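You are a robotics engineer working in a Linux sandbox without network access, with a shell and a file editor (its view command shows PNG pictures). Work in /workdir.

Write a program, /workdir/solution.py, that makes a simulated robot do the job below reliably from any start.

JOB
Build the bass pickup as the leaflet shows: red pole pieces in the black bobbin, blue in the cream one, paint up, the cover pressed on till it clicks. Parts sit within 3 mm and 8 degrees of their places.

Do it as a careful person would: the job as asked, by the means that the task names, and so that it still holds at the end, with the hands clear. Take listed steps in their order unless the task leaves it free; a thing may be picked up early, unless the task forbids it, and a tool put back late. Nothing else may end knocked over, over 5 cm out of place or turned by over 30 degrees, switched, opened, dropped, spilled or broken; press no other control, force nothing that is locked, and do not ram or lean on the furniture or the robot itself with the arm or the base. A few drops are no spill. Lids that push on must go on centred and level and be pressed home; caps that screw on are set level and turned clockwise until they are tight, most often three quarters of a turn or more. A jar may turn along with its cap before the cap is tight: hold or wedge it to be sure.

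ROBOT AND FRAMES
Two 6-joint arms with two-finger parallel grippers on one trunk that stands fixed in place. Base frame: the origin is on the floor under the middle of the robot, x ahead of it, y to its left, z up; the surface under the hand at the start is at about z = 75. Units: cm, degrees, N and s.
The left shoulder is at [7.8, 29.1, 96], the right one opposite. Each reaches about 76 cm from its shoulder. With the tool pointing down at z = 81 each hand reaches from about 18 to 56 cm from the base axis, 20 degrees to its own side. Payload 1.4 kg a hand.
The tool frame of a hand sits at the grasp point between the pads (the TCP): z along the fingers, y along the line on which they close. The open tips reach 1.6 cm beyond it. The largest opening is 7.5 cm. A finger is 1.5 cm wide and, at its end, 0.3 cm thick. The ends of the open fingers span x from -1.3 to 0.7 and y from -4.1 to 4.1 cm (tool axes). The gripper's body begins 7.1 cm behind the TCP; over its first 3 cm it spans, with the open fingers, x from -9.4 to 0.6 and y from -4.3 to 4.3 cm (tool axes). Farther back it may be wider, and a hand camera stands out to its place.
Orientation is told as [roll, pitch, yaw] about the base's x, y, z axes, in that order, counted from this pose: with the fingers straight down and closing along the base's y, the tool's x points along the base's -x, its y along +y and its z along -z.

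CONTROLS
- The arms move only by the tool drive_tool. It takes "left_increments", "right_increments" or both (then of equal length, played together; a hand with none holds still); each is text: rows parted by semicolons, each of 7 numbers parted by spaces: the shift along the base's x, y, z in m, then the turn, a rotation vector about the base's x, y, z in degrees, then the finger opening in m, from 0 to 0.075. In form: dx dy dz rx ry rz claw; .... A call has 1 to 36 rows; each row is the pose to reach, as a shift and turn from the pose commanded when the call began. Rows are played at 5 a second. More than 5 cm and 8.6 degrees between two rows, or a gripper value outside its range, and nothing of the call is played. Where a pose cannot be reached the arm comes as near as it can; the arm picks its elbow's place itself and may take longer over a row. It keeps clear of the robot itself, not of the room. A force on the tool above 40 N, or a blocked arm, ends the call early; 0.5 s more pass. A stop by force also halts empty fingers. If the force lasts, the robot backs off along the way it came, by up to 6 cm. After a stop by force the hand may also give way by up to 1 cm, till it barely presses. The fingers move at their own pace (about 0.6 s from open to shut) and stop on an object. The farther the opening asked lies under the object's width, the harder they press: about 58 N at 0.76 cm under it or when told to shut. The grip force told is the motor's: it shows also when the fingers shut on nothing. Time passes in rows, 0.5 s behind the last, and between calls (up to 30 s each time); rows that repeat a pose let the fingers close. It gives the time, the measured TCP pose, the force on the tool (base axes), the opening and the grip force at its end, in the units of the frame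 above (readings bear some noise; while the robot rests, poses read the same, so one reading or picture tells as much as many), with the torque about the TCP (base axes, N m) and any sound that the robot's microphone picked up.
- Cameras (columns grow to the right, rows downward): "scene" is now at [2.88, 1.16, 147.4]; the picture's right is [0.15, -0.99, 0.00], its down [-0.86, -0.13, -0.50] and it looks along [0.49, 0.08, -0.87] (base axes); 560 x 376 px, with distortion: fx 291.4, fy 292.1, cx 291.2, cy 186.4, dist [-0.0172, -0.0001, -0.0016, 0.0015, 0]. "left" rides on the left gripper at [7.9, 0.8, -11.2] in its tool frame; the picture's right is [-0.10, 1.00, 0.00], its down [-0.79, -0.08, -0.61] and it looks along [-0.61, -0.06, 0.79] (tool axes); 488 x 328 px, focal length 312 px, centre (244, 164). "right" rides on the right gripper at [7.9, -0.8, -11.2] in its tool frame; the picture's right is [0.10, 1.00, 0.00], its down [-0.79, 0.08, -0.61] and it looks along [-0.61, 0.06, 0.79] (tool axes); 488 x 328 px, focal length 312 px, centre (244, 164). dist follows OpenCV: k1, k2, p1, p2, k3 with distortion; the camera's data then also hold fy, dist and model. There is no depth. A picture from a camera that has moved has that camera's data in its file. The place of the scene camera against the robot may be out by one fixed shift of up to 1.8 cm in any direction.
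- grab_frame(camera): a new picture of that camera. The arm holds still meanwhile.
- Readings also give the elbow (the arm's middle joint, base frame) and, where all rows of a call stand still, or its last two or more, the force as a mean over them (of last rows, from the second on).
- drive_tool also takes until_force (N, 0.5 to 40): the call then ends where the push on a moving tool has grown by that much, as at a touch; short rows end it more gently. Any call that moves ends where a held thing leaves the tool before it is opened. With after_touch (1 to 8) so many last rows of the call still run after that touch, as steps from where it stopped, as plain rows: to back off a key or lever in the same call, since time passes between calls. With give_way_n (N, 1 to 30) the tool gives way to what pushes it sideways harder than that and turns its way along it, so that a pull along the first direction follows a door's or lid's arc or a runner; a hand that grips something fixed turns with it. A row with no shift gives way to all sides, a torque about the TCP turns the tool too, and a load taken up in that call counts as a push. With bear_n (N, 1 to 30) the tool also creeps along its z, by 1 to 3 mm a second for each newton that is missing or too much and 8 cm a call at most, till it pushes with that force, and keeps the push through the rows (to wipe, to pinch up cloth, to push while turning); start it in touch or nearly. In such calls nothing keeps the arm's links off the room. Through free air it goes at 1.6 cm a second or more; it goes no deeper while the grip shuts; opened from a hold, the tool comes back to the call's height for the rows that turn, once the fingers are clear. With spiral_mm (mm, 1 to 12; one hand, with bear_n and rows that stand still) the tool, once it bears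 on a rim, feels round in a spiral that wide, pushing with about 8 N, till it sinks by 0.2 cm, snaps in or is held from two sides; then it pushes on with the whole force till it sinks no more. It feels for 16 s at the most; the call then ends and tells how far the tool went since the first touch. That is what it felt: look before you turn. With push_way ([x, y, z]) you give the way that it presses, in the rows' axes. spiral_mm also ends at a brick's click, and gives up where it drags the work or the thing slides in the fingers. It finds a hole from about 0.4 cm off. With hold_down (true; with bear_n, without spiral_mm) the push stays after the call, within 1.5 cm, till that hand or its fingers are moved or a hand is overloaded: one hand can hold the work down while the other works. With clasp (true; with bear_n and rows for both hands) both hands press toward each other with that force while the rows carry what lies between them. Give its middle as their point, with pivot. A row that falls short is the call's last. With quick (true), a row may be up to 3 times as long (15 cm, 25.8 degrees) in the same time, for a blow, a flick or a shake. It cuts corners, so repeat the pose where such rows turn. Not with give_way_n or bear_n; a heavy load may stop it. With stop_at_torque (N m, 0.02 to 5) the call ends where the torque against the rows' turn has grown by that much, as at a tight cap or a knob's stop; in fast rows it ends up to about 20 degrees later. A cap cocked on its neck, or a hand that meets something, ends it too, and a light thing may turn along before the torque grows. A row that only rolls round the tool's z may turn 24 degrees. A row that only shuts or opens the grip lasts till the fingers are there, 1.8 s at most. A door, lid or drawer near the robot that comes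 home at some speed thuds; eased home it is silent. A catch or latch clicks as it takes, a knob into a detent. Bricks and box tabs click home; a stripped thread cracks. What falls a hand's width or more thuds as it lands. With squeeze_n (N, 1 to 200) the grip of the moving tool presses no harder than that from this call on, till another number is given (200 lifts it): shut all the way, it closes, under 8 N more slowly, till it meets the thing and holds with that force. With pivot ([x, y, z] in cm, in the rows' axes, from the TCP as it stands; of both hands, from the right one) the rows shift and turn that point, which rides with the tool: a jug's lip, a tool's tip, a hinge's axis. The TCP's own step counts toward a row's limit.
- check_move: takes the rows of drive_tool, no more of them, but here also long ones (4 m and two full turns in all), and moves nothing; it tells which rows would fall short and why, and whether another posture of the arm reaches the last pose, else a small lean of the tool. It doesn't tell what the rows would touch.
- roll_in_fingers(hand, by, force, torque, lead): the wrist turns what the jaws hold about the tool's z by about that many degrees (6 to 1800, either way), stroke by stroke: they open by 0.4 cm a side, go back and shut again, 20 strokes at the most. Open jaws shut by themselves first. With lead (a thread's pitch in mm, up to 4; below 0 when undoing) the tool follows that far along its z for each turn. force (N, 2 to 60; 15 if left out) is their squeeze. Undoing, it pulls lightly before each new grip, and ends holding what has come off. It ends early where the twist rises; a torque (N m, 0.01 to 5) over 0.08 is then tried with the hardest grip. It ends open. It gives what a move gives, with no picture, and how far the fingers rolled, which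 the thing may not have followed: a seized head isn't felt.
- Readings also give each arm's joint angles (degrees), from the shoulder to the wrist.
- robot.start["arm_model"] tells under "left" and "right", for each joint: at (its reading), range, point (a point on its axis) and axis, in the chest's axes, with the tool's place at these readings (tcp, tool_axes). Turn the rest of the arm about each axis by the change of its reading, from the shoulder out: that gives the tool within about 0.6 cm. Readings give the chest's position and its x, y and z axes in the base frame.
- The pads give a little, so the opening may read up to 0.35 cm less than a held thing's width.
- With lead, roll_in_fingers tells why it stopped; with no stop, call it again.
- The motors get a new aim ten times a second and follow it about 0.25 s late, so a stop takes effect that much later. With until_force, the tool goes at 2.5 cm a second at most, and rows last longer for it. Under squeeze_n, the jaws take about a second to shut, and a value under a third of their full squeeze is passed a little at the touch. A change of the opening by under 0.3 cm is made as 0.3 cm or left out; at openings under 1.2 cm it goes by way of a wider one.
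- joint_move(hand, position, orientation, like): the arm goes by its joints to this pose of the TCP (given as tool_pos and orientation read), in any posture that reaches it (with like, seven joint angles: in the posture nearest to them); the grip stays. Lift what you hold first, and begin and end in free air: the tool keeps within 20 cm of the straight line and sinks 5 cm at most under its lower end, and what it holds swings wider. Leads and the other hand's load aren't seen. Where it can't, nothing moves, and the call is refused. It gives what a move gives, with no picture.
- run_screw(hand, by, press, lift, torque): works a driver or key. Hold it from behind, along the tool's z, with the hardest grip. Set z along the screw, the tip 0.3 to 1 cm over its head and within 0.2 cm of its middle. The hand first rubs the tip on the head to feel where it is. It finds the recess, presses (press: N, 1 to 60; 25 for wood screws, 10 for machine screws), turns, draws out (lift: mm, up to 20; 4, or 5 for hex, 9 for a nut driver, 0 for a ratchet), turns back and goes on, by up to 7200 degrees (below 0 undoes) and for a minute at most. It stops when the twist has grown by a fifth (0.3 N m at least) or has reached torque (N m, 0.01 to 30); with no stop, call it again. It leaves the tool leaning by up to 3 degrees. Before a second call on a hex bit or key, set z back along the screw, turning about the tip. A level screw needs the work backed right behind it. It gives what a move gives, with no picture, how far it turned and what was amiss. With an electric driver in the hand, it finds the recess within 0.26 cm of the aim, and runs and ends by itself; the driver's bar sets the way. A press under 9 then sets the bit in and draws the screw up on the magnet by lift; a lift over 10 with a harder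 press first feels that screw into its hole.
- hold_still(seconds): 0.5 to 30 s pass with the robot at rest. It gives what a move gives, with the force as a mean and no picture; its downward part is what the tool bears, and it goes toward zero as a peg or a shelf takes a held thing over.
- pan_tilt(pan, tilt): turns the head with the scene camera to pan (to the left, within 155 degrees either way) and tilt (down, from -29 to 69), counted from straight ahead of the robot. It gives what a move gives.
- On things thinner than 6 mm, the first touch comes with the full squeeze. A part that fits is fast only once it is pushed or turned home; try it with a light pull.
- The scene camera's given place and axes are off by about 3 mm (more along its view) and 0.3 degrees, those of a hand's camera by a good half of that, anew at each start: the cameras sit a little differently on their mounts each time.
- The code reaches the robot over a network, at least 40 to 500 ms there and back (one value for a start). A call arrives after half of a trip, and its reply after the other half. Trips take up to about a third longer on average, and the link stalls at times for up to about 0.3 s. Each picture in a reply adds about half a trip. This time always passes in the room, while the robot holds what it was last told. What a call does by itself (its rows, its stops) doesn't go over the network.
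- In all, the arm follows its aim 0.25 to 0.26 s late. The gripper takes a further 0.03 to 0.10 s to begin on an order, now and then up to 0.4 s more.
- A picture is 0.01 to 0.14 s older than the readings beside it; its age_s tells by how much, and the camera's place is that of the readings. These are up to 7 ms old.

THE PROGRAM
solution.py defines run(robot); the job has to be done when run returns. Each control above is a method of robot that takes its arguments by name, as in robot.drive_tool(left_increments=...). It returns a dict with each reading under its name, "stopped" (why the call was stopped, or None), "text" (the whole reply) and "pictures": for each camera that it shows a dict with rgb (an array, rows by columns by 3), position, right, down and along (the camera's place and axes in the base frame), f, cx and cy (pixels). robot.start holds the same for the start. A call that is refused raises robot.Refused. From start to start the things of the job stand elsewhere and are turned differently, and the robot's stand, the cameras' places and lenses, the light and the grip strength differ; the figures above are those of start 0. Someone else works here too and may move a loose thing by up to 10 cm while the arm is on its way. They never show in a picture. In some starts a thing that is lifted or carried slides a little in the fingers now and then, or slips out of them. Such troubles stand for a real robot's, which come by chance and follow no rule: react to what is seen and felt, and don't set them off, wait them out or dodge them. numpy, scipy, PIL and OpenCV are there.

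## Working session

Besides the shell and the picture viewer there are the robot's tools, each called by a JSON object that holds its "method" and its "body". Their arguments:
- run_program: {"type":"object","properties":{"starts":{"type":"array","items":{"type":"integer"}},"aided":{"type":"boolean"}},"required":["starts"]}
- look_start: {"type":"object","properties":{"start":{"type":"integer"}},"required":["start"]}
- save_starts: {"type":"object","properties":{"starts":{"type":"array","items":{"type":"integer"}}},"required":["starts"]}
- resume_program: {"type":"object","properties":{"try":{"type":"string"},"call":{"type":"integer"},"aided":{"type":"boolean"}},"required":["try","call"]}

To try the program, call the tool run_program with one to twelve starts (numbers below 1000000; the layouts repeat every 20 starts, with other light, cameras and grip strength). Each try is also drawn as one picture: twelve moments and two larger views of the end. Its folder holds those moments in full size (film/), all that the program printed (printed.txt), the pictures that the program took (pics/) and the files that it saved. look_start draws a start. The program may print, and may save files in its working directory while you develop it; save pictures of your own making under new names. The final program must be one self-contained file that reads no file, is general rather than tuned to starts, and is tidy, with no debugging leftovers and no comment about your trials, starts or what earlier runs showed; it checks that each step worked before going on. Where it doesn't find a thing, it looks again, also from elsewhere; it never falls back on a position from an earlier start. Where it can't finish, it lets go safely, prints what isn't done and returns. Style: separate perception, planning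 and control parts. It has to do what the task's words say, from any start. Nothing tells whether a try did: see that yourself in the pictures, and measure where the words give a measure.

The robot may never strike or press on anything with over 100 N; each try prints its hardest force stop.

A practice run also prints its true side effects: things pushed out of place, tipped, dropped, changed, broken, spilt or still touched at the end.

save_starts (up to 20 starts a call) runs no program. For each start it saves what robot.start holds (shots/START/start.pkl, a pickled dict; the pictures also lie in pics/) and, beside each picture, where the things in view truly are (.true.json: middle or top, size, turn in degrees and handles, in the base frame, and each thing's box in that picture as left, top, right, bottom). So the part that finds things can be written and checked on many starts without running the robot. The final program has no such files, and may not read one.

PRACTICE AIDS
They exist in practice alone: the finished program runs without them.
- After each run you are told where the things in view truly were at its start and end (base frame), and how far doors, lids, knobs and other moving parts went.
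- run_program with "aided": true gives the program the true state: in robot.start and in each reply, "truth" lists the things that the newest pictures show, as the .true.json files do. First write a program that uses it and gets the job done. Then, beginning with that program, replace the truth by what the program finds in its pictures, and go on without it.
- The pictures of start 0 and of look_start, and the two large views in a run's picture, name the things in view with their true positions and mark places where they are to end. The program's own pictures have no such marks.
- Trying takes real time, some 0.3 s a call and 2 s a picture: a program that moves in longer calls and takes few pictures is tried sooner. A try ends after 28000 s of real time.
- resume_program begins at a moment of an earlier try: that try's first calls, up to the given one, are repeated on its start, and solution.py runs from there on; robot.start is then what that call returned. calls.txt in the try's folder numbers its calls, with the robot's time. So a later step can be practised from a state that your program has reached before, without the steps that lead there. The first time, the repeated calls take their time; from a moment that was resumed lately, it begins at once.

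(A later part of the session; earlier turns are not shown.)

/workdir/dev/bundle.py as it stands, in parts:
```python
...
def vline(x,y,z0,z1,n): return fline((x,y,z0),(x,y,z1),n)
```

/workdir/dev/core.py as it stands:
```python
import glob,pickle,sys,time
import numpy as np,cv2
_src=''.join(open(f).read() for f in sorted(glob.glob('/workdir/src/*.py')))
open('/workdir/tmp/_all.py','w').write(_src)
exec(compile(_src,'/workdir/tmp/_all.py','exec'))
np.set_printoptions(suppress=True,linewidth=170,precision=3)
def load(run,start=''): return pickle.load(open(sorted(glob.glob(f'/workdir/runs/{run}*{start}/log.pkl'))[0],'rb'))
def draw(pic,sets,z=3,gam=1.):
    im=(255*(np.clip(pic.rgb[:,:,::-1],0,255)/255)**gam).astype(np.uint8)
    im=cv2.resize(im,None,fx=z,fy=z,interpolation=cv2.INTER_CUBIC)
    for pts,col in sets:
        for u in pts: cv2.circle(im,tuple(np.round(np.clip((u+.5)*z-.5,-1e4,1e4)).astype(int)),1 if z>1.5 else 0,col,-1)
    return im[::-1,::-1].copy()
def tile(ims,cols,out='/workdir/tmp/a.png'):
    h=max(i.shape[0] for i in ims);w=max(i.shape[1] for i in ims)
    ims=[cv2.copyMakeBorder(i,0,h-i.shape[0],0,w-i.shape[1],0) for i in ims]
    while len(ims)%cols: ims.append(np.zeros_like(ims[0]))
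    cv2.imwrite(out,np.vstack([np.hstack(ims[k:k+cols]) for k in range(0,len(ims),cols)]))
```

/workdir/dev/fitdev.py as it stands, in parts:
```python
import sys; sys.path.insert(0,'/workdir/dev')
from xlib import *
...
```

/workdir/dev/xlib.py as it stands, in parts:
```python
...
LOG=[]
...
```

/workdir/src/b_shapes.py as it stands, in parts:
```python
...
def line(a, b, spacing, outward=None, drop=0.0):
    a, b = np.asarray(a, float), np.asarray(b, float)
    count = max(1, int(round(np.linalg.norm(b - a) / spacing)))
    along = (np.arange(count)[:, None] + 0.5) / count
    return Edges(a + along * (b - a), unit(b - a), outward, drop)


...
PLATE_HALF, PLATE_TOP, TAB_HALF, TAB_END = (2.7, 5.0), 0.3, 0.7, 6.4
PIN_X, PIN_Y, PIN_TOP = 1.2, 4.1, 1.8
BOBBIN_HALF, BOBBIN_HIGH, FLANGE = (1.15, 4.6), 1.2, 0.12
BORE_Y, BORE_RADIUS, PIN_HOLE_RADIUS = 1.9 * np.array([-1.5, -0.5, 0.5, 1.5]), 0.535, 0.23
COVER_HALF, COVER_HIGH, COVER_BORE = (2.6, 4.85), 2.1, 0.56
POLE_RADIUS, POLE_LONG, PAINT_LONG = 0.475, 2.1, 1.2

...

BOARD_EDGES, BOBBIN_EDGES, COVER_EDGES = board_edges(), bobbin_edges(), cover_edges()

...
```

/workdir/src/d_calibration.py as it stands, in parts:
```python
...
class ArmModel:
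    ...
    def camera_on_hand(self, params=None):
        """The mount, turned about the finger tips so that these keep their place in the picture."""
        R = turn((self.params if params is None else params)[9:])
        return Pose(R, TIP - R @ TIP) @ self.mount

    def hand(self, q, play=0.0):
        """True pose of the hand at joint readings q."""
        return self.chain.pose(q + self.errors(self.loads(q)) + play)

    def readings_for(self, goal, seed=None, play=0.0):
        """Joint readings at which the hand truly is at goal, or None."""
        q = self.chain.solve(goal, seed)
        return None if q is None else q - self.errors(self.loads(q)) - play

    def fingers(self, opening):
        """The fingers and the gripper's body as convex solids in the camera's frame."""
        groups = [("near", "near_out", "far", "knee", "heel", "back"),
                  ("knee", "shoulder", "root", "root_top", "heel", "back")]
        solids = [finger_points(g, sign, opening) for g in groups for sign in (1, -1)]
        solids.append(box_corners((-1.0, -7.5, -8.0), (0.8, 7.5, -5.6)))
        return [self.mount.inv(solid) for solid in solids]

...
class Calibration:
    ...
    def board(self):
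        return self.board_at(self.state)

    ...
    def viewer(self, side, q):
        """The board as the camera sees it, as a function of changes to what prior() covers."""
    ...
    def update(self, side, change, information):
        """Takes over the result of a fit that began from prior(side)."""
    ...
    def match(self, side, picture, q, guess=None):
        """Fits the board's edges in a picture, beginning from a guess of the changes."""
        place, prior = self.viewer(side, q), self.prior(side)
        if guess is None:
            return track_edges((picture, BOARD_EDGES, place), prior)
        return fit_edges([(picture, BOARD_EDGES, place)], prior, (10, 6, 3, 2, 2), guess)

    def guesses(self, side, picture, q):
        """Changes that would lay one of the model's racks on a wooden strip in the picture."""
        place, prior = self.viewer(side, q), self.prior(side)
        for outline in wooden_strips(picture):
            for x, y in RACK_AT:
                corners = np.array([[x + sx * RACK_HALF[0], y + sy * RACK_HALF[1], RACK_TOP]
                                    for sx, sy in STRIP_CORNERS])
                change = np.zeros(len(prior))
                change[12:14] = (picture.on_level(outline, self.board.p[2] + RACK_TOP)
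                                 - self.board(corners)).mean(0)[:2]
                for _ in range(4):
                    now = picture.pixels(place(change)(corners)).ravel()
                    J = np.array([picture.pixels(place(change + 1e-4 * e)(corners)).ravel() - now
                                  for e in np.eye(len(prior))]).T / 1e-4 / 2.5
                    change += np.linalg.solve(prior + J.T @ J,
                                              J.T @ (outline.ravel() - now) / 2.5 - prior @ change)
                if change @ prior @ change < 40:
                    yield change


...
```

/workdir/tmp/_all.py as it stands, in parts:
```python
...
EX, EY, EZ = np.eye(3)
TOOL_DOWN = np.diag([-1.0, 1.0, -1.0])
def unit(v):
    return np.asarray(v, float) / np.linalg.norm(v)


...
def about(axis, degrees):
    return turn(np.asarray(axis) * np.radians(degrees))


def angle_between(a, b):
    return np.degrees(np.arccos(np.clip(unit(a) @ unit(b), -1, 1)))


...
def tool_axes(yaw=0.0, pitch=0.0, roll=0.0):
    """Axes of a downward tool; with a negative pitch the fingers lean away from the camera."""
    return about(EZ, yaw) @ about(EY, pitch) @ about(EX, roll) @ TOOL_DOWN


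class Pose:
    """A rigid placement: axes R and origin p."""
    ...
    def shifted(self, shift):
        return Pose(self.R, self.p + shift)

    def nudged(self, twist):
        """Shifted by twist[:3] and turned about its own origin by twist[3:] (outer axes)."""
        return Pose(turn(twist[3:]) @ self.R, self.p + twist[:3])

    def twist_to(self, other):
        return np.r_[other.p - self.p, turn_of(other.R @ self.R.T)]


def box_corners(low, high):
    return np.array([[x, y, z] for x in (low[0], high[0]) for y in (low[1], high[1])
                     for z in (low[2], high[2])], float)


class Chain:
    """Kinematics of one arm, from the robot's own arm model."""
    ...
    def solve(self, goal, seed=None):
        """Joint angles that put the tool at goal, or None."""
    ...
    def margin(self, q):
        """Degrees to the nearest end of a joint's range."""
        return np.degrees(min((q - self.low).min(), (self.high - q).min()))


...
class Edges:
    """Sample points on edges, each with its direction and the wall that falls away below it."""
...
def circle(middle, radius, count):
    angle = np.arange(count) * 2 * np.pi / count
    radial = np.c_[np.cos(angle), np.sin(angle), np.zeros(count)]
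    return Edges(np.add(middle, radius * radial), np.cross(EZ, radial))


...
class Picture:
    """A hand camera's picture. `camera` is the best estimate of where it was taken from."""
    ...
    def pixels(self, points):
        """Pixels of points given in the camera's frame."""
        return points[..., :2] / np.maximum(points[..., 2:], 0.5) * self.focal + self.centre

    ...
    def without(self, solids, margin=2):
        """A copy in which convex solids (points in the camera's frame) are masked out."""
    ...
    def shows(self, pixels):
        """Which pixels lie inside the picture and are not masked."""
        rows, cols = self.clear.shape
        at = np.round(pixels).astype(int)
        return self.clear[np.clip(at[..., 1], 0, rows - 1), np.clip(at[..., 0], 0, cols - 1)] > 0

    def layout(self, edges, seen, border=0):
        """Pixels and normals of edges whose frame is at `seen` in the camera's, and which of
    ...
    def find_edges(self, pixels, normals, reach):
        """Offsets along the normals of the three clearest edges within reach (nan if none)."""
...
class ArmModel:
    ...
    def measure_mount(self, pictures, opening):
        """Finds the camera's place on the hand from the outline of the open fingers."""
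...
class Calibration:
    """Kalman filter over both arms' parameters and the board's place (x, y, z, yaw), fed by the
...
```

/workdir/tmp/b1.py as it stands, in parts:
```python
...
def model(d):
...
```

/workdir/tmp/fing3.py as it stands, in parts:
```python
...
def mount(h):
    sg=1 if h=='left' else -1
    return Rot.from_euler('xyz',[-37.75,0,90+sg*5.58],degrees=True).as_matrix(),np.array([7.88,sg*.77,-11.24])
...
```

View /workdir/tmp/a.png

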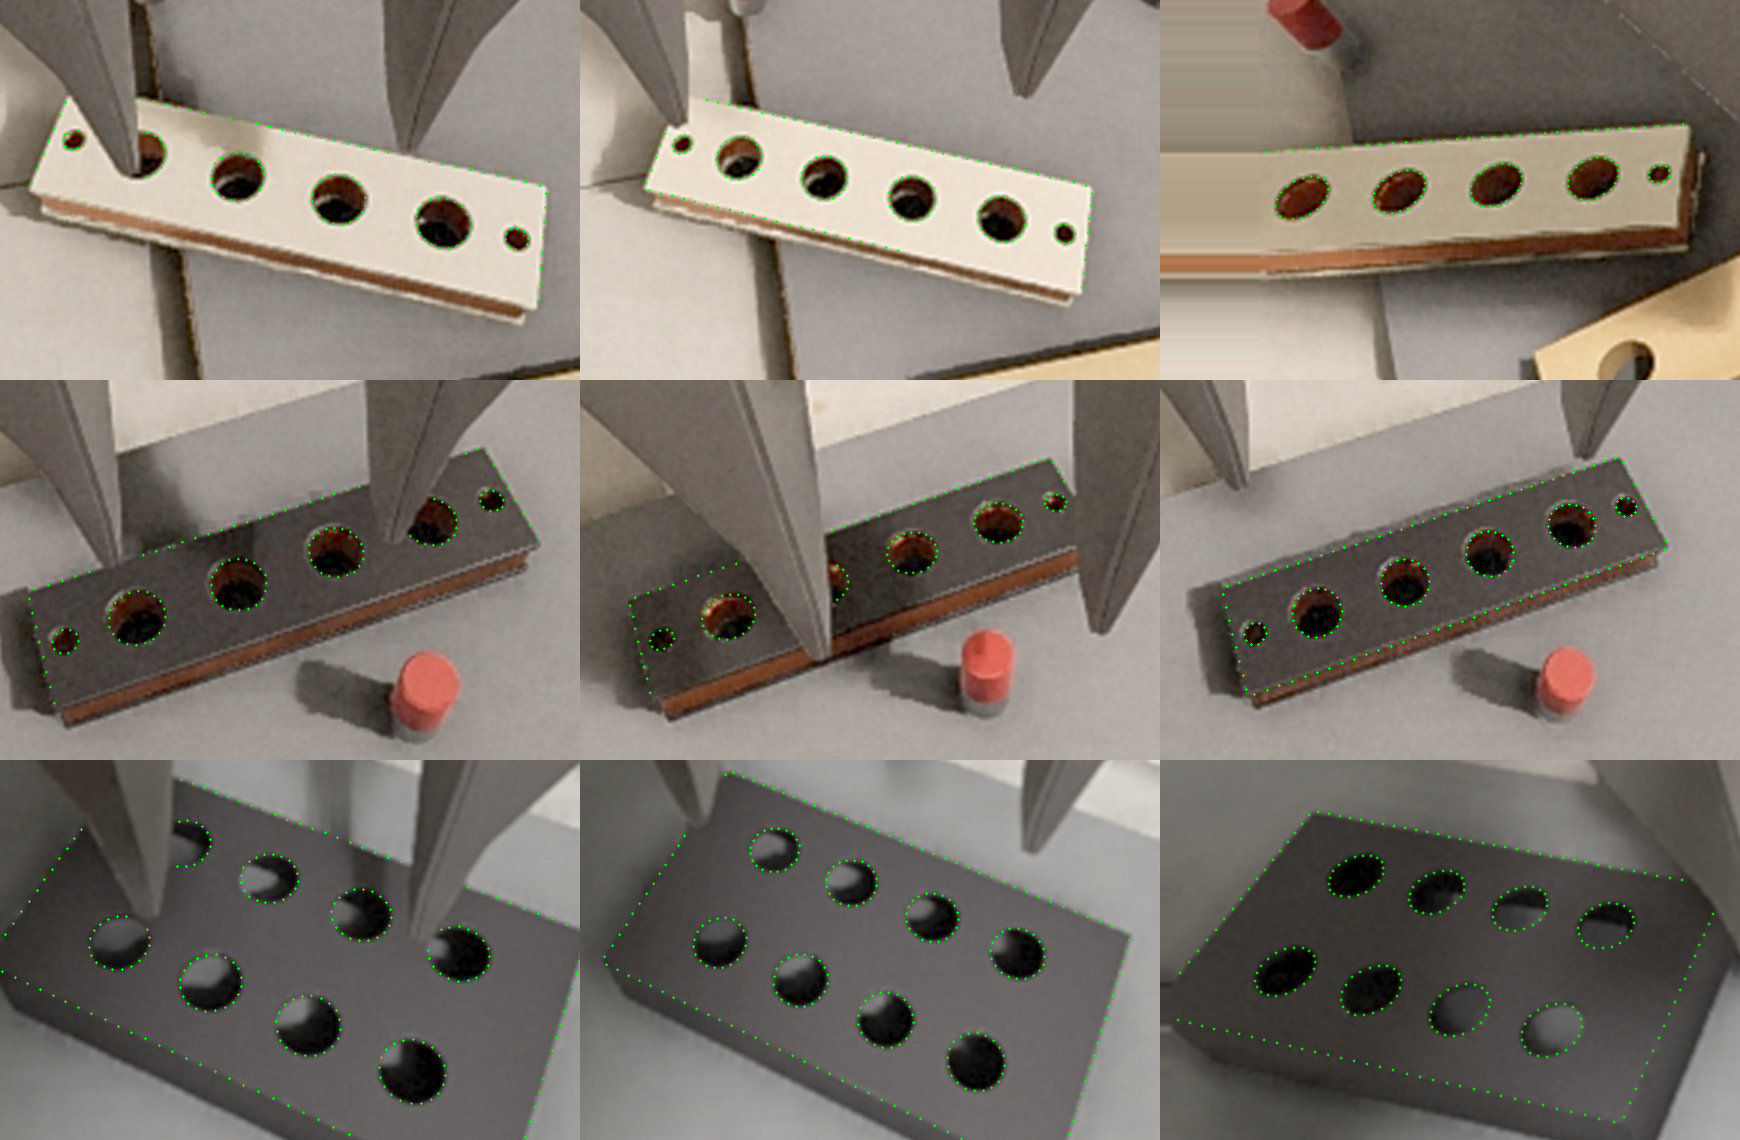

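```bash
cd /workdir; cat > tmp/b3.py <<'E'
import sys; sys.path.insert(0,'dev')
from bundle import *
from scipy.optimize import least_squares
D=pickle.load(open('tmp/t1.pkl','rb'));b=np.array([44.2,3,76]);st,LOG=load('007')
T=[t for t in LOG[-1]['T'] if t['name']=='pole piece']
def cyl(seen,r,L,pl):
    c=seen.inv.p;a=np.arctan2(c[1],c[0]);da=np.arccos(r/np.hypot(*c[:2]))
    E=circle((0,0,0),r,24)
    for s in (1,-1):
        x,y=r*np.cos(a+s*da),r*np.sin(a+s*da);E+=vline(x,y,0,-pl,8)
    an=a+np.linspace(-1,1,10)*1.1;rad=np.c_[np.cos(an),np.sin(an),0*an]
    return E+Edges(r*rad-pl*EZ,np.cross(EZ,rad))
ims=[]
for t in T:
    top=np.array(t['centre'])-b;top[2]=t['foot_top_z'][1]-76
    for i,h,tag,p,q,seen in D:
        s=seen@Pose(None,top)
        if i in (16,63) or np.linalg.norm(s.p)>20 or not p.shows(p.pixels(s.p)[None])[0]: continue
        r,pl=.475,1.2
        for reach in (4,3,2,2):
            E=cyl(s,r,2.1,pl);u,n,ok=p.layout(E,s);off=np.nan_to_num(p.find_edges(u,n,reach),nan=1e3);gap=np.take_along_axis(off,np.abs(off).argmin(1)[:,None],1)[:,0]
            ok&=np.abs(gap)<100;tg=u+gap[:,None]*n
            f=lambda x:np.r_[((p.pixels(s.shifted(seen.R@[x[0],x[1],0])(cyl(s,x[2],2.1,x[3]).points))-tg)*n).sum(1)[ok],x[0],x[1],x[3]-1.2]
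            x=least_squares(f,[0,0,r,pl],loss='cauchy',f_scale=.5).x;s=s.shifted(seen.R@[x[0],x[1],0]);r,pl=x[2:]
        print(i,h[0],'%.1f r %.3f paint %.2f'%(np.linalg.norm(s.p),r,pl),ok.sum())
        u,n,ok=p.layout(cyl(s,r,2.1,pl),s);im=draw(p,[(u[ok],(0,255,0))],z=5,gam=.8);c=((np.array([488,328])-p.pixels(s((0,0,-1))))*5)
        ims.append(cv2.getRectSubPix(im,(200,260),tuple(c)))
ims=ims[:16]
for i,h,tag,p,q,seen in D:
    for x in (1.2,-1.2):
      for y in (4.15,-4.15):
        s=seen@Pose(None,(x,y,1.8))
        if i in (16,63) or np.linalg.norm(s.p)>19 or not p.shows(p.pixels(s.p)[None])[0] or len(ims)>=32: continue
        u,n,ok=p.layout(cyl(s,.17,2.1,1.5),s);im=draw(p,[(u[ok][::2],(0,255,0))],z=7,gam=.8);c=((np.array([488,328])-p.pixels(s((0,0,-.7))))*7)
        ims.append(cv2.getRectSubPix(im,(200,260),tuple(c)))
tile(ims,8)
E
python3 tmp/b3.py | paste - - -
```

```text
48 l 19.8 r 0.451 paint 1.14 50	50 l 16.7 r 0.470 paint 1.10 49	43 l 20.0 r 0.472 paint 1.09 49
45 l 17.1 r 0.471 paint 1.09 47	53 l 19.8 r 0.465 paint 1.08 50	55 l 16.8 r 0.469 paint 1.06 50
60 l 19.0 r 0.474 paint 1.08 49	70 l 19.7 r 0.436 paint 1.23 37	43 l 18.9 r 0.455 paint 1.24 50
45 l 15.8 r 0.471 paint 1.15 48	55 l 19.9 r 0.452 paint 1.16 50	58 l 19.9 r 0.456 paint 1.18 49
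60 l 16.9 r 0.464 paint 1.09 49	14 l 19.4 r 0.462 paint 1.14 49	28 l 17.4 r 0.465 paint 1.15 50
65 l 16.7 r 0.462 paint 1.12 49	107 r 17.2 r 0.463 paint 1.10 49	28 l 19.6 r 0.450 paint 1.19 40
65 l 17.9 r 0.456 paint 1.17 49	110 r 19.0 r 0.455 paint 1.12 50	112 r 16.4 r 0.452 paint 1.13 49
117 r 17.3 r 0.462 paint 1.07 50	122 r 17.3 r 0.457 paint 1.13 48	127 r 18.0 r 0.456 paint 1.14 49
```

View /workdir/tmp/a.png

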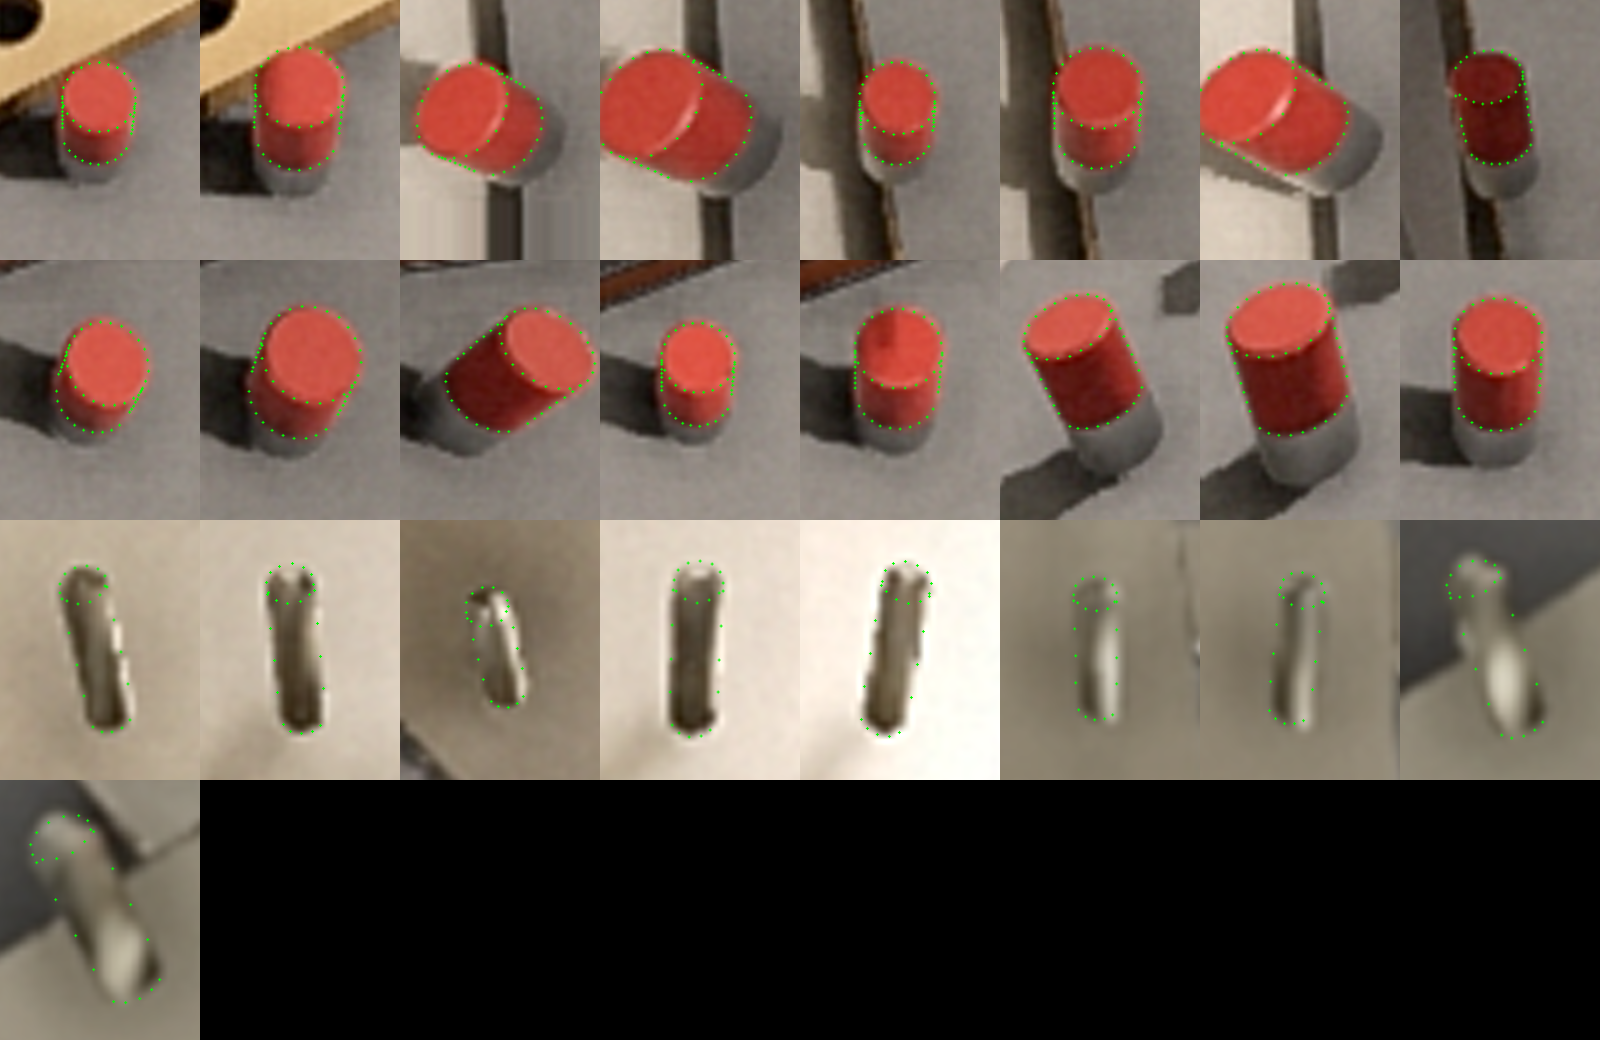

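```bash
cd /workdir; df -h . /tmp | cat; du -sh runs/*; ls runs/007_start10 runs/007_start10/pics | head -20; head -12 runs/007_start10/calls.txt | cut -c1-200; python3 - <<'E'
import sys; sys.path.insert(0,'dev')
from core import *
st,LOG=load('007');print(LOG[2]['r']['text']);print({k:(v if k not in('pictures','text','truth') else '') for k,v in LOG[2]['r'].items()});print(LOG[3]['r']['text'],LOG[3]['r']['taken'],{k:v for k,v in LOG[3]['r']['pictures']['left'].items() if k!='rgb'})
print(np.degrees(Chain(st,'left').low),np.degrees(Chain(st,'left').high))
im=cv2.imread(sorted(glob.glob('runs/007_start10/pics/*left.png'))[1])[:,:,::-1];print([np.abs(im.astype(int)-LOG[i]['r']['pictures']['left']['rgb']).max() for i in (3,5)])
E
```

```text
Filesystem      Size  Used Avail Use% Mounted on
/dev/vda        252G  2.8G   79G   4% /
/dev/vda        252G  2.8G   79G   4% /
848K	runs/002_start1
7.1M	runs/003_start10
108M	runs/004_start10
6.8M	runs/005_start10
15M	runs/006_start10
44M	runs/007_start10
26M	runs/008_start10
runs/007_start10:
calls.txt
film
film.png
log.pkl
pics
printed.txt
solution.py

runs/007_start10/pics:
000_left.json
000_left.png
000_right.json
000_right.png
000_scene.json
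000_scene.png
005_left.json
005_left.png
007_left.json
007_left.png
1 2.9 s drive_tool
2 5.6 s drive_tool
3 7.7 s drive_tool
4 8.1 s grab_frame
5 10.0 s drive_tool
6 10.4 s grab_frame
7 13.1 s drive_tool
8 15.2 s drive_tool
9 15.7 s grab_frame
10 17.5 s drive_tool
11 17.9 s grab_frame
12 20.4 s drive_tool
time: 7.7
left_tool_pos: [33.15, 25.9, 99.96]
left_orientation: [-0.2, -0.4, -0.6]
left_wrist_force: [-6.5, 1.9, -3.4]
left_torque: [-0.07, -0.05, -0.07]
left_grip_width: 7.49
left_finger_force: 0.1
left_joint angles: [7.4, 9.8, 0.0, 89.4, 80.4, 89.9, 6.8]
left_elbow: [12.4, 29.2, 121.99]
right_tool_pos: [23.83, -38.01, 100.08]
right_orientation: [-0.1, 0.2, -0.3]
right_wrist_force: [-0.9, 1.6, 0.8]
right_torque: [-0.03, 0.06, -0.06]
right_grip_width: 7.49
right_finger_force: 0.0
right_joint angles: [-19.8, -7.5, 0.0, 106.9, 80.7, 90.2, -19.5]
right_elbow: [4.7, -29.51, 122.22]
left joints allow a turn about the tool's z of: [130.0, -110.0]
chest position: [-0.0, 0.01, 96.01]
chest axes: [[1.0, 0.0, 0.0], [0.0, 1.0, 0.0], [0.0, 0.0, 1.0]]
{'stopped': None, 'text': '', 'time': 7.7, 'left_tool_pos': [33.15, 25.9, 99.96], 'left_orientation': [-0.2, -0.4, -0.6], 'left_wrist_force': [-6.5, 1.9, -3.4], 'left_torque': [-0.07, -0.05, -0.07], 'left_grip_width': 7.49, 'left_finger_force': 0.1, 'left_joint angles': [7.4, 9.8, 0.0, 89.4, 80.4, 89.9, 6.8], 'left_elbow': [12.4, 29.2, 121.99], 'right_tool_pos': [23.83, -38.01, 100.08], 'right_orientation': [-0.1, 0.2, -0.3], 'right_wrist_force': [-0.9, 1.6, 0.8], 'right_torque': [-0.03, 0.06, -0.06], 'right_grip_width': 7.49, 'right_finger_force': 0.0, 'right_joint angles': [-19.8, -7.5, 0.0, 106.9, 80.7, 90.2, -19.5], 'right_elbow': [4.7, -29.51, 122.22], "left joints allow a turn about the tool's z of": [130.0, -110.0], 'chest position':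 [-0.0, 0.01, 96.01], 'chest axes': [[1.0, 0.0, 0.0], [0.0, 1.0, 0.0], [0.0, 0.0, 1.0]], 'truth': '', 'pictures': ''}
taken  {'position': array([ 25.14,  26.72, 111.21]), 'right': array([ 0.106,  0.994, -0.003]), 'down': array([ 0.784, -0.082,  0.615]), 'along': array([ 0.612, -0.068, -0.788]), 'f': 312.3, 'cx': 244.0, 'cy': 164.0, 'age_s': 0.114}
[-148.   -88.    13.8  -88.     2.  -118. ] [173. 118. 175.  88. 178. 118.]
[np.int64(0), np.int64(243)]
```

```bash
cd /workdir; python3 - <<'E'
s=open('src/b_shapes.py').read()
s=s.replace("PIN_X, PIN_Y, PIN_TOP = 1.2, 4.1, 1.8","PIN_X, PIN_Y, PIN_TOP = 1.2, 4.15, 1.8")
s=s.replace("0.535, 0.23","0.5, 0.215").replace("(1.15, 4.6), 1.2, 0.12","(1.15, 4.6), 1.2, 0.15").replace("2.1, 0.56","2.1, 0.55").replace("0.475, 2.1, 1.2","0.47, 2.1, 1.13")
s=s.replace('''BOARD_EDGES, BOBBIN_EDGES''','''def pole_edges(eye):
    """The outline of a pole piece as seen from a point in its own frame."""
    bearing = np.arctan2(eye[1], eye[0])
    half = np.arccos(min(1.0, POLE_RADIUS / max(np.hypot(*eye[:2]), 1e-6)))
    edges = 0
    for depth, whole in ((0, eye[2] > 0), (PAINT_LONG, False), (POLE_LONG, eye[2] < -POLE_LONG)):
        rim = circle((0, 0, -depth), POLE_RADIUS, 22)
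        edges += rim[whole | (rim.points[:, :2] @ unit(eye[:2]) > 0.1)]
    for angle in (bearing - half, bearing + half):
        top = POLE_RADIUS * np.array([np.cos(angle), np.sin(angle), 0])
        edges += line(top - 0.05 * EZ, top - (POLE_LONG - 0.05) * EZ, 0.15)
    return edges


BOARD_EDGES, BOBBIN_EDGES''')
open('src/b_shapes.py','w').write(s)
E
cat > src/g_control.py <<'E'
# ======================================================================================
# Control: one hand
# ======================================================================================

class Trouble(Exception):
    """A step could not be done as planned."""


def blend(a, b, share):
    return a.nudged(a.twist_to(b) * share)


def eased(count):
    """Shares of a way, over `count` rows, that begin and end gently."""
    share = np.arange(1, count + 1) / count
    return (share + share * share * (3 - 2 * share)) / 2


class Hand:
    """An arm with its gripper and camera. Poses are true poses in the board's frame, apart from
    `command`, which is in the robot's own terms."""

    FULL_OPENING = 7.5

    def __init__(self, robot, side, calibration):
        self.robot, self.side, self.calibration = robot, side, calibration
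        self.model = calibration.arms[side]
        self.chain = self.model.chain
        self.q = self.chain.q0
        self.opening = self.FULL_OPENING
        self.correction = np.zeros(6)
        self.read(robot.start)
        self.command = self.measured

    def read(self, reply):
        self.reply = reply
        axes = Rotation.from_euler("xyz", reply[f"{self.side}_orientation"], degrees=True)
        self.measured = Pose(axes.as_matrix() @ TOOL_DOWN, reply[f"{self.side}_tool_pos"])
        self.width = reply[f"{self.side}_grip_width"]
        self.update_joints(self.measured)

    def update_joints(self, tool):
        q = self.chain.solve(tool, self.q)
        self.q = np.radians(self.reply[f"{self.side}_joint angles"])[Chain.MOVING] if q is None else q

    @property
    def pose(self):
        """Where the hand is, going by the readings and the last picture."""
        return (self.calibration.board.inv @ self.model.hand(self.q)).nudged(self.correction)

    def joints_for(self, goal, seed=None):
        return self.model.readings_for(self.calibration.board @ goal, seed)

    def command_for(self, goal):
        q = self.joints_for(goal, self.q)
        if q is None or self.chain.margin(q) < 0:
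            raise Trouble(f"the {self.side} hand can't reach there")
        return self.chain.pose(q)

    def play(self, commands, opening=None, **options):
        """Plays commanded poses as rows; returns whether they ran to the end."""
        openings = np.broadcast_to(self.opening if opening is None else opening, len(commands))
        for first in range(0, len(commands), 36):
            rows = []
            for command, width in zip(commands[first:first + 36], openings[first:]):
                twist = self.command.twist_to(command)
                rows.append(" ".join(f"{v:.6f}" for v in (*twist[:3] / 100, *np.degrees(twist[3:]), width / 100)))
            self.read(self.robot.drive_tool(**{f"{self.side}_increments": ";".join(rows)}, **options))
            self.command, self.opening = command, width
            if "commanded pose is now" in self.reply["text"]:
                self.command = self.measured
            if self.reply["stopped"]:
                return False
        return True

    def way(self, start, goal, step=1.0):
        """Commands along a straight line, about `step` cm (or 4 * step degrees) apart."""
        twist = start.twist_to(goal)
        count = max(np.linalg.norm(twist[:3]), np.degrees(np.linalg.norm(twist[3:])) / 3) / step
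        return [blend(start, goal, share) for share in eased(max(1, int(np.ceil(count))))]

    def glide(self, command, step=1.0, opening=None, **options):
        return self.play(self.way(self.command, command, step) + [command], opening, **options)

    def sweep(self, q_goal):
        """Commands that take the joints evenly to q_goal."""
        q_now = self.chain.solve(self.command, self.q)
        q_now = self.q if q_now is None else q_now
        probes = [self.chain.pose(q_now + (q_goal - q_now) * s) for s in np.linspace(0, 1, 11)]
        steps = np.array([a.twist_to(b) for a, b in zip(probes, probes[1:])])
        count = 10 * max(np.linalg.norm(steps[:, :3], axis=1).max() / 3.2,
                         np.degrees(np.linalg.norm(steps[:, 3:], axis=1).max()) / 6)
        return [self.chain.pose(q_now + (q_goal - q_now) * s) for s in eased(int(count) + 1)]

    def grip(self, opening, squeeze=200, rows=3):
        self.play([self.command] * rows, opening, squeeze_n=squeeze)

    def snap(self):
        """A new picture, with the fingers masked out."""
        picture = Picture(self.robot.grab_frame(camera=self.side)["pictures"][self.side])
        self.update_joints(picture.camera @ self.model.read_mount.inv)
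        return picture.without(self.model.fingers(self.width))

    def look(self, hidden=()):
        """A new picture, placed by the board's edges in it."""
        picture = self.snap()
        fit = self.calibration.observe(self.side, picture.without(hidden), self.q)
        picture.camera = fit.camera
        self.locate(picture.camera)
        return picture

    def locate(self, camera):
        self.correction = np.zeros(6)
        self.correction = self.pose.twist_to(camera @ self.model.camera_on_hand().inv)


E
python3 - <<'E'
s=open('/workdir/src/d_calibration.py').read()
s=s.replace('''    def guesses(self''','''    def observe(self, side, picture, q, guess=None):
        """Matches a picture, learns from it if the match is good, and gives the fit its camera."""
        fit, place = self.match(side, picture, q, guess), self.viewer(side, q)
        fit.good = fit.share > 0.6 and fit.matched >= 15
        fit.camera = place(fit.x * fit.good).inv
        if fit.share > 0.7 and fit.matched >= 60:
            self.update(side, fit.x, fit.information)
        return fit

    def guesses(self''')
open('/workdir/src/d_calibration.py','w').write(s)
E
cat > dev/rec.py <<'E'
import pickle,time as _time,traceback as _tb
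np.set_printoptions(suppress=True,linewidth=170,precision=2)
LOG=[];NOTES=[]
def _pack(r):
    r=dict(r);r['pictures']={c:dict(p,rgb=cv2.imencode('.png',np.ascontiguousarray(p['rgb']))[1]) for c,p in (r.get('pictures') or {}).items()};return r
class Rec:
    def __init__(s,robot): s._r=robot;s.start=robot.start;s.Refused=robot.Refused;s.truth={};s._note(robot.start)
    def _note(s,r):
        for t in r.get('truth') or []: s.truth[(t['name'],tuple(np.round(t['centre'])))]=t
    def __getattr__(s,n):
        f=getattr(s._r,n)
        def g(**k):
            try: r=f(**k)
            except s.Refused as e: LOG.append((n,k,('refused',str(e))));raise
            LOG.append((n,k,_pack(r)));s._note(r);return r
        return g
def extra(r): return [l for l in r['text'].split('\n') if not l.startswith(('time','left_','right_','chest','left joints','right joints'))]
def note(*a): NOTES.append((len(LOG),a))
def say(*a): print('[%d]'%len(LOG),*[np.round(x,2) if isinstance(x,(np.ndarray,float)) else x for x in a])
_run=globals().get('run')
def run(robot):
    R=Rec(robot)
    try: globals().get('experiment',_run)(R)
    except Exception: _tb.print_exc(file=__import__('sys').stdout)
    finally:
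        with open('log.pkl','wb') as f: pickle.dump((_pack(robot.start),LOG,NOTES),f)
E
cat > dev/build.sh <<'E'
#!/bin/bash
# build.sh [extra files]: development build with recorder
cd /workdir; cat src/*.py dev/rec.py "$@" > solution.py; python3 -m py_compile solution.py
E
chmod +x dev/build.sh
cat >> dev/core.py <<'E'
def _unpack(r):
    if isinstance(r,tuple): return r
    r=dict(r);r['pictures']={c:dict(p,rgb=cv2.imdecode(p['rgb'],1)) for c,p in r['pictures'].items()};return r
def rload(run,start=''):
    st,LOG,NOTES=pickle.load(open(sorted(glob.glob(f'/workdir/runs/{run}*{start}/log.pkl'))[0],'rb'));return _unpack(st),LOG,NOTES
class End(Exception): pass
class Replay:
    class Refused(Exception): pass
    def __init__(s,run,start='',stop=None): s.start,s.LOG,s.NOTES=rload(run,start);s.i=0;s.stop=stop or len(s.LOG)
    def __getattr__(s,n):
        def g(**k):
            if s.i>=s.stop: raise End()
            m,kk,r=s.LOG[s.i];s.i+=1
            if m!=n: raise End(f'diverged at {s.i}: {n} vs {m}')
            if isinstance(r,tuple): raise s.Refused(r[1])
            return _unpack(r)
        return g
E
cat > tmp/pics.py <<'E'
import sys; sys.path.insert(0,'/workdir/dev')
from core import *
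# pics.py run cols zoom w h gamma idx...   (call numbers; a-b ranges), crop around the tips
run=sys.argv[1];cols=int(sys.argv[2]);z=float(sys.argv[3]);w,h=int(sys.argv[4]),int(sys.argv[5]);gam=float(sys.argv[6])
st,LOG,N=rload(run);ims=[]
for a in sys.argv[7:]:
    r=[int(x) for x in a.split('-')]
    for i in range(r[0],min(r[-1],len(LOG))+1):
        if LOG[i-1][0]!='grab_frame': continue
        im=cv2.imdecode(list(LOG[i-1][2]['pictures'].values())[0]['rgb'],1)[::-1,::-1,::-1].copy()
        if w<488: im=cv2.getRectSubPix(im,(w,h),(243.5,min(215,327.5-h/2)))
        im=cv2.resize((255*(im/255.)**gam).astype(np.uint8),None,fx=z,fy=z,interpolation=cv2.INTER_CUBIC if z>1 else cv2.INTER_AREA)
        cv2.putText(im,str(i),(3,14),0,0.5,(0,255,255),1);ims.append(im)
tile(ims,cols);print(len(ims))
E
```

```text
(no output)
```

```bash
cd /workdir; python3 - <<'E'
import json,glob,numpy as np,collections
D=collections.defaultdict(list)
for s in range(20):
    T={}
    for f in glob.glob(f'shots/{s}/pics/*.true.json'):
        for t in json.load(open(f))['things']: T[(t['name'],tuple(t['centre']))]=t
    b=[t['centre'] for t in T.values() if t['name'] in('pickup baseplate','pickup work board')]
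    if not b: print(s,'no b');continue
    for t in T.values():
        if t['name'] in('pole piece','wound bobbin','pickup cover') or 'size' not in t: continue
        D[t['name']].append(np.r_[np.array(t['centre'][:2])-b[0][:2],t['foot_top_z'][1]-76,t['size'],t['yaw']])
np.set_printoptions(suppress=True,precision=1,linewidth=150)
for k,v in D.items(): v=np.array(v);print(k,len(v),v.min(0),v.max(0)[[0,1,2,6]])
E
```

```text
16 no b
pickup baseplate 19 [  0.    0.    1.8  12.8   5.4   1.8 -90. ] [  0.    0.    1.8 -90. ]
pickup work board 19 [  0.    0.    0.8  52.   21.    1.8 -90. ] [  0.    0.    0.8 -90. ]
pickup leaflet 19 [ 20.2 -17.5  25.1  38.   15.7  26.1 -93. ] [ 21.8  -8.   25.1 -88. ]
paper roll 13 [ 18.3  17.5   4.7   5.2   5.2   5.7 180. ] [ 18.3  17.5   4.7 180. ]
staple strip 13 [ 18.8  26.    0.1   1.3   6.    1.1 -90. ] [ 18.8  26.    0.1 -90. ]
pencil 2 [ 24.8  34.5  -0.2   0.8   0.7  17.6 -90. ] [ 24.8  34.5  -0.2 -90. ]
label cassette 2 [ 22.8  49.    3.8   8.6   7.2   4.8 -90. ] [ 22.8  49.    3.8 -90. ]
parcel 2 [ 20.  69.   6.  15.  11.   7. -90.] [ 20.  69.   6. -90.]
```

```bash
cd /workdir; cat > src/f_planning.py <<'E'
# ======================================================================================
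# Planning: what stands where, and which poses and ways are free
# ======================================================================================

class Solid:
    """A box, or an upright cylinder if `round`, with its middle at pose."""

    def __init__(self, pose, half, round=False):
        self.pose, self.half, self.round = pose, np.asarray(half, float), round

    @staticmethod
    def between(low, high):
        return Solid(Pose(None, np.add(low, high) / 2), np.subtract(high, low) / 2)

    def corners(self):
        return self.pose(box_corners(-self.half, self.half))

    def distance(self, points):
        local = np.abs((points - self.pose.p) @ self.pose.R)
        if self.round:
            out = np.stack([np.hypot(local[..., 0], local[..., 1]), local[..., 2]], -1) - self.half[1:]
        else:
            out = local - self.half
        return np.linalg.norm(np.maximum(out, 0), axis=-1) + np.minimum(out.max(-1), 0)


SIZES = {"pole": (POLE_RADIUS, POLE_RADIUS, POLE_LONG / 2),
         "bobbin": (*BOBBIN_HALF, BOBBIN_HIGH / 2), "cover": (*COVER_HALF, COVER_HIGH / 2)}


class Part:
    """A loose part; its pose is that of its top face in the board's frame."""

    def __init__(self, kind, colour, pose):
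        self.kind, self.colour, self.pose = kind, colour, pose
        self.half = np.array(SIZES[kind])
        self.fitted = False

    def __str__(self):
        return f"{self.colour} {self.kind}"

    @property
    def middle(self):
        return self.pose((0, 0, -self.half[2]))

    @property
    def tilt(self):
        return angle_between(self.pose.R[:, 2], EZ)

    def solid(self, pose=None):
        pose = self.pose if pose is None else pose
        return Solid(pose @ Pose(None, (0, 0, -self.half[2])), self.half, self.kind == "pole")

    def edges(self, seen):
        """Its edges for a camera in whose frame it is at `seen`."""
        if self.kind == "pole":
            return pole_edges(seen.inv.p)
        return BOBBIN_EDGES if self.kind == "bobbin" else COVER_EDGES


LEAFLET_FOOT, LEAFLET_LEAN = Pose(about(EY, 22.5), (12.4, -12.0, -BOARD_THICK)), (5.0, 25.5, 14.0)
SUPPORTS = [Solid.between((-200, -200, -50), (200, 200, -BOARD_THICK)),
            Solid.between((-BOARD_HALF[0], -BOARD_HALF[1], -5), (*BOARD_HALF, 0)),
            Solid.between((-PLATE_HALF[0], -PLATE_HALF[1], -1), (*PLATE_HALF, PLATE_TOP))]
SUPPORTS += [Solid(Pose(None, (x, y, 0)), (*RACK_HALF, RACK_TOP)) for x, y in RACK_AT]
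PINS = [Solid(Pose(None, (x, y, 0)), (0.2, 0.2, PIN_TOP), True) for x in (-PIN_X, PIN_X) for y in (-PIN_Y, PIN_Y)]
TAB_PINS = [Solid(Pose(None, (0, y, 0)), (TAB_HALF, TAB_HALF, 0.7)) for y in (-5.7, 5.7)]
BACKGROUND = [Solid(LEAFLET_FOOT @ Pose(None, (LEAFLET_LEAN[0], 0, LEAFLET_LEAN[2])), LEAFLET_LEAN),
              Solid.between((15.4, 13, -5), (60, 90, 5.5)), Solid.between((25, -90, -5), (60, 90, 22))]


def hand_points(opening):
    """Points on the hand's surface (tool frame), close together near the finger tips."""
    points = []
    for back in (0, 0.3, 0.6, 1.0, 1.5, 2.1, 2.8, 3.6, 4.4, 5.2, 6.2, 7.4, 8.7):
        near, far = 0.65, -0.45 - np.interp(back, (0, 5.1, 8.7), (0, 4.5, 8.9))
        thick = np.interp(back, (0, 2.7, 5.9, 7.0), (0.28, 0.76, 2.1, 2.7))
        for share in np.linspace(0, 1, 4 if back < 2 else 6):
            for y in (0, thick + (0.3 - thick) * share):
                points += [(near + (far - near) * share, s * (opening / 2 + y), TIP[2] - back) for s in (1, -1)]
    points += [(x, y, z) for x in (-9.4, -7, -4.5, -2, 0.8) for y in (-4.5, -2.2, 0, 2.2, 4.5) for z in (-7.1, -11, -16)]
    points += [(x, y, -6.5) for x in (-1.5, 0.8) for y in (-6.5, 6.5)]
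    lens = Pose(about(EY, -37.7), (7.9, 0, -11.2))
    return np.vstack([points, lens(box_corners((-2.4, -3.2, -2.6), (2.4, 3.2, 0.4)))])


class Scene:
    """The fixed things and the parts seen so far."""

    def __init__(self):
        self.parts = []

    def solids(self, but=()):
        return SUPPORTS + PINS + TAB_PINS + BACKGROUND + [p.solid() for p in self.parts if p not in but]

    def clearance(self, poses, opening, but=(), carried=None):
        """Least gap between the hand at these poses and anything else. Points far from the tips
        are less sure, so they count as nearer. `carried` are more points in the tool's frame."""
        points = hand_points(opening)
        doubt = 0.07 * np.maximum(np.linalg.norm(points[:, ::2] - TIP[::2], axis=1) - 1.2, 0)
        if carried is not None:
            points, doubt = np.vstack([points, carried]), np.r_[doubt, np.zeros(len(carried))]
        points = np.array([pose(points) for pose in poses])
        low, high = points.min((0, 1)) - 4, points.max((0, 1)) + 4
        gap = 4.0
        for solid in self.solids(but):
            corners = solid.corners()
            if (corners.max(0) > low).all() and (corners.min(0) < high).all():
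                gap = min(gap, (solid.distance(points) - doubt).min())
        return gap


def tip_at(point, axes):
    """The hand's pose that has the middle of its finger tips at a point."""
    return Pose(axes, point - axes @ TIP)


def comfort(hand, poses):
    """Least distance (degrees) of the joints from their limits at these poses; -1 if out of reach."""
    least, q = 90.0, None
    for pose in poses:
        q = hand.joints_for(pose, q)
        if q is None:
            return -1.0
        least = min(least, hand.chain.margin(q), np.degrees(q[2] - Chain.STRAIGHT_ELBOW) - 10)
    return least


def viewpoint(hand, point, distance, axes, row=70):
    """The hand's pose that shows a point in the picture's middle column, clear of the fingers."""
    in_camera = distance * unit([0, (row - 164) / 312, 1])
    return Pose(axes, point - axes @ hand.model.mount(in_camera))


def bearing(hand, point):
    """The yaw at which the arm reaches straight out to a point."""
    reach = np.asarray(point) - hand.calibration.board.inv(hand.chain.points[0])
    return np.degrees(np.arctan2(reach[1], reach[0]))


E
cat > src/h_skills.py <<'E'
# ======================================================================================
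# Control: the workshop
# ======================================================================================

class Workshop:
    """Both hands and what they know of the table."""

    def __init__(self, robot):
        self.robot = robot
        self.calibration = Calibration(robot.start)
        self.hands = [Hand(robot, side, self.calibration) for side in SIDES]
        self.scene = Scene()
        self.board_found = False

    @staticmethod
    def outward(hand):
        return 1 if hand.side == "left" else -1

    def go_unchecked(self, hand, position, pitch=0.0):
        """Moves high above the table to a place given in the robot's own terms."""
        x, y, z = position
        q = hand.chain.solve(Pose(tool_axes(0, pitch), (x, y * self.outward(hand), z)))
        if q is not None and hand.chain.margin(q) > 1:
            hand.play(hand.sweep(q) + [hand.chain.pose(q)])

    def park(self, hand):
        self.go_unchecked(hand, (22, 42, 100))

    def travel(self, hand, goal, opening=None, carried=None, but=()):
        """Takes the hand to a pose through free air, rising first as far as needed."""
        opening = hand.opening if opening is None else opening
        start = hand.pose
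        for rise in (0, 2, 4, 7, 11, 16, 22):
            height = min(start.p[2], goal.p[2]) + rise
            ends = [pose.shifted(EZ * max(0, height - pose.p[2])) for pose in (start, goal)]
            joints = [hand.joints_for(pose) for pose in ends]
            if any(q is None or hand.chain.margin(q) < 0 for q in joints):
                continue
            board = self.calibration.board.inv
            between = [board @ hand.model.hand(joints[0] + (joints[1] - joints[0]) * s)
                       for s in np.linspace(0, 1, 21)]
            if self.scene.clearance(between, max(opening, hand.opening), but, carried) > 0.9:
                break
        else:
            raise Trouble(f"no free way for the {hand.side} hand")
        rows = hand.way(hand.command, hand.command_for(ends[0])) if ends[0].p[2] > start.p[2] + 0.1 else []
        widths = [hand.opening] * len(rows)
        rows += hand.sweep(joints[1], rows[-1] if rows else hand.command)
        last = hand.command_for(goal)
        rows += hand.way(rows[-1], last, 1.5)
        hand.correction = np.zeros(6)
        if not hand.play(rows, widths + [opening] * (len(rows) - len(widths))):
            raise Trouble(f"the {hand.side} hand was stopped on its way: {hand.reply['stopped']}")

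    def find_board(self, hand):
        """Looks for a rack from high up, and begins the arm's calibration on it."""
        places = [((30, 18, 100), 6), ((37, 18, 100), 0), ((26, 14, 100), 14), ((33, 24, 100), 4),
                  ((34, 11, 100), 4), ((41, 22, 101), -4), ((41, 12, 101), -4), ((28, 24, 100), 14)]
        pictures = [Picture(self.robot.start["pictures"][hand.side])]
        for position, pitch in places:
            self.go_unchecked(hand, position, pitch)
            pictures.append(Picture(self.robot.grab_frame(camera=hand.side)["pictures"][hand.side]))
            hand.update_joints(pictures[-1].camera @ hand.model.read_mount.inv)
            if len(pictures) == 2:
                hand.model.measure_mount(pictures, hand.width)
            picture = pictures[-1].without(hand.model.fingers(hand.width))
            fits = [self.calibration.match(hand.side, picture, hand.q, guess)
                    for guess in self.calibration.guesses(hand.side, picture, hand.q)]
            fit = max(fits, key=lambda f: f.matched - 0.4 * f.shown, default=None)
            if fit and fit.share > 0.7 and fit.matched > 90:
                self.calibration.update(hand.side, fit.x, fit.information)
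                return
        raise Trouble(f"the {hand.side} camera doesn't find the work board")

    def view(self, hand, point, distance, yaw, pitch, row=70):
        """A picture of a point from about the given direction, or None if the hand can't go there."""
        turns = sorted(((y, p) for y in (0, 15, -15, 30, -30, 50, -50) for p in (0, -8, 8, -16, 16, -26)),
                       key=lambda t: abs(t[0]) / 2.5 + abs(t[1]))
        for more_yaw, more_pitch in turns:
            pose = viewpoint(hand, point, distance, tool_axes(yaw + more_yaw, pitch + more_pitch), row)
            if comfort(hand, [pose]) > 5 and self.scene.clearance([pose], hand.FULL_OPENING) > 2.5:
                self.travel(hand, pose, hand.FULL_OPENING)
                return hand.look()
        return None

    def survey(self, hand):
        """Pictures of this hand's half of the table, from which the arm is calibrated as well."""
        side = self.outward(hand)
        shots = [((-9, 12), 31, 0, 8), ((-9, 27), 31, 0, 8), ((0, 27), 31, 0, 2), ((9, 25), 31, 0, -4),
                 ((9, 9), 31, -15, -4), ((0, 9), 31, -15, 2),
                 ((0, 2), 26, -85, 0), ((-2, 17), 27, -60, -12), ((-1, 20), 28, 65, 0)]
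        pictures = [self.view(hand, np.array([x, y * side, 0]), distance, yaw * side, pitch)
                    for (x, y), distance, yaw, pitch in shots]
        return [picture for picture in pictures if picture]


E
python3 - <<'E'
s=open('/workdir/src/g_control.py').read()
s=s.replace('''    def sweep(self, q_goal):
        """Commands that take the joints evenly to q_goal."""
        q_now = self.chain.solve(self.command, self.q)
''','''    def sweep(self, q_goal, start=None):
        """Commands that take the joints evenly to q_goal."""
        q_now = self.chain.solve(start or self.command, self.q)
''')
open('/workdir/src/g_control.py','w').write(s)
E
cat > dev/e1.py <<'E'
def experiment(robot):
    W=Workshop(robot);C=W.calibration
    ob=C.observe
    def obs(side,p,q,guess=None):
        f=ob(side,p,q,guess);print('%d:%d/%d'%(len(LOG),f.matched,f.shown),end=' ');return f
    C.observe=obs
    for h in W.hands: W.park(h)
    try:
      for h in W.hands:
        W.find_board(h);say('found',C.board.p,h.model.mount.p-CAMERA_AT[h.side])
        W.survey(h);W.park(h)
        say(C.state[24:])
    finally: note('truth',list(robot.truth.values()))
E
dev/build.sh dev/e1.py
```

```text
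(no output)
```

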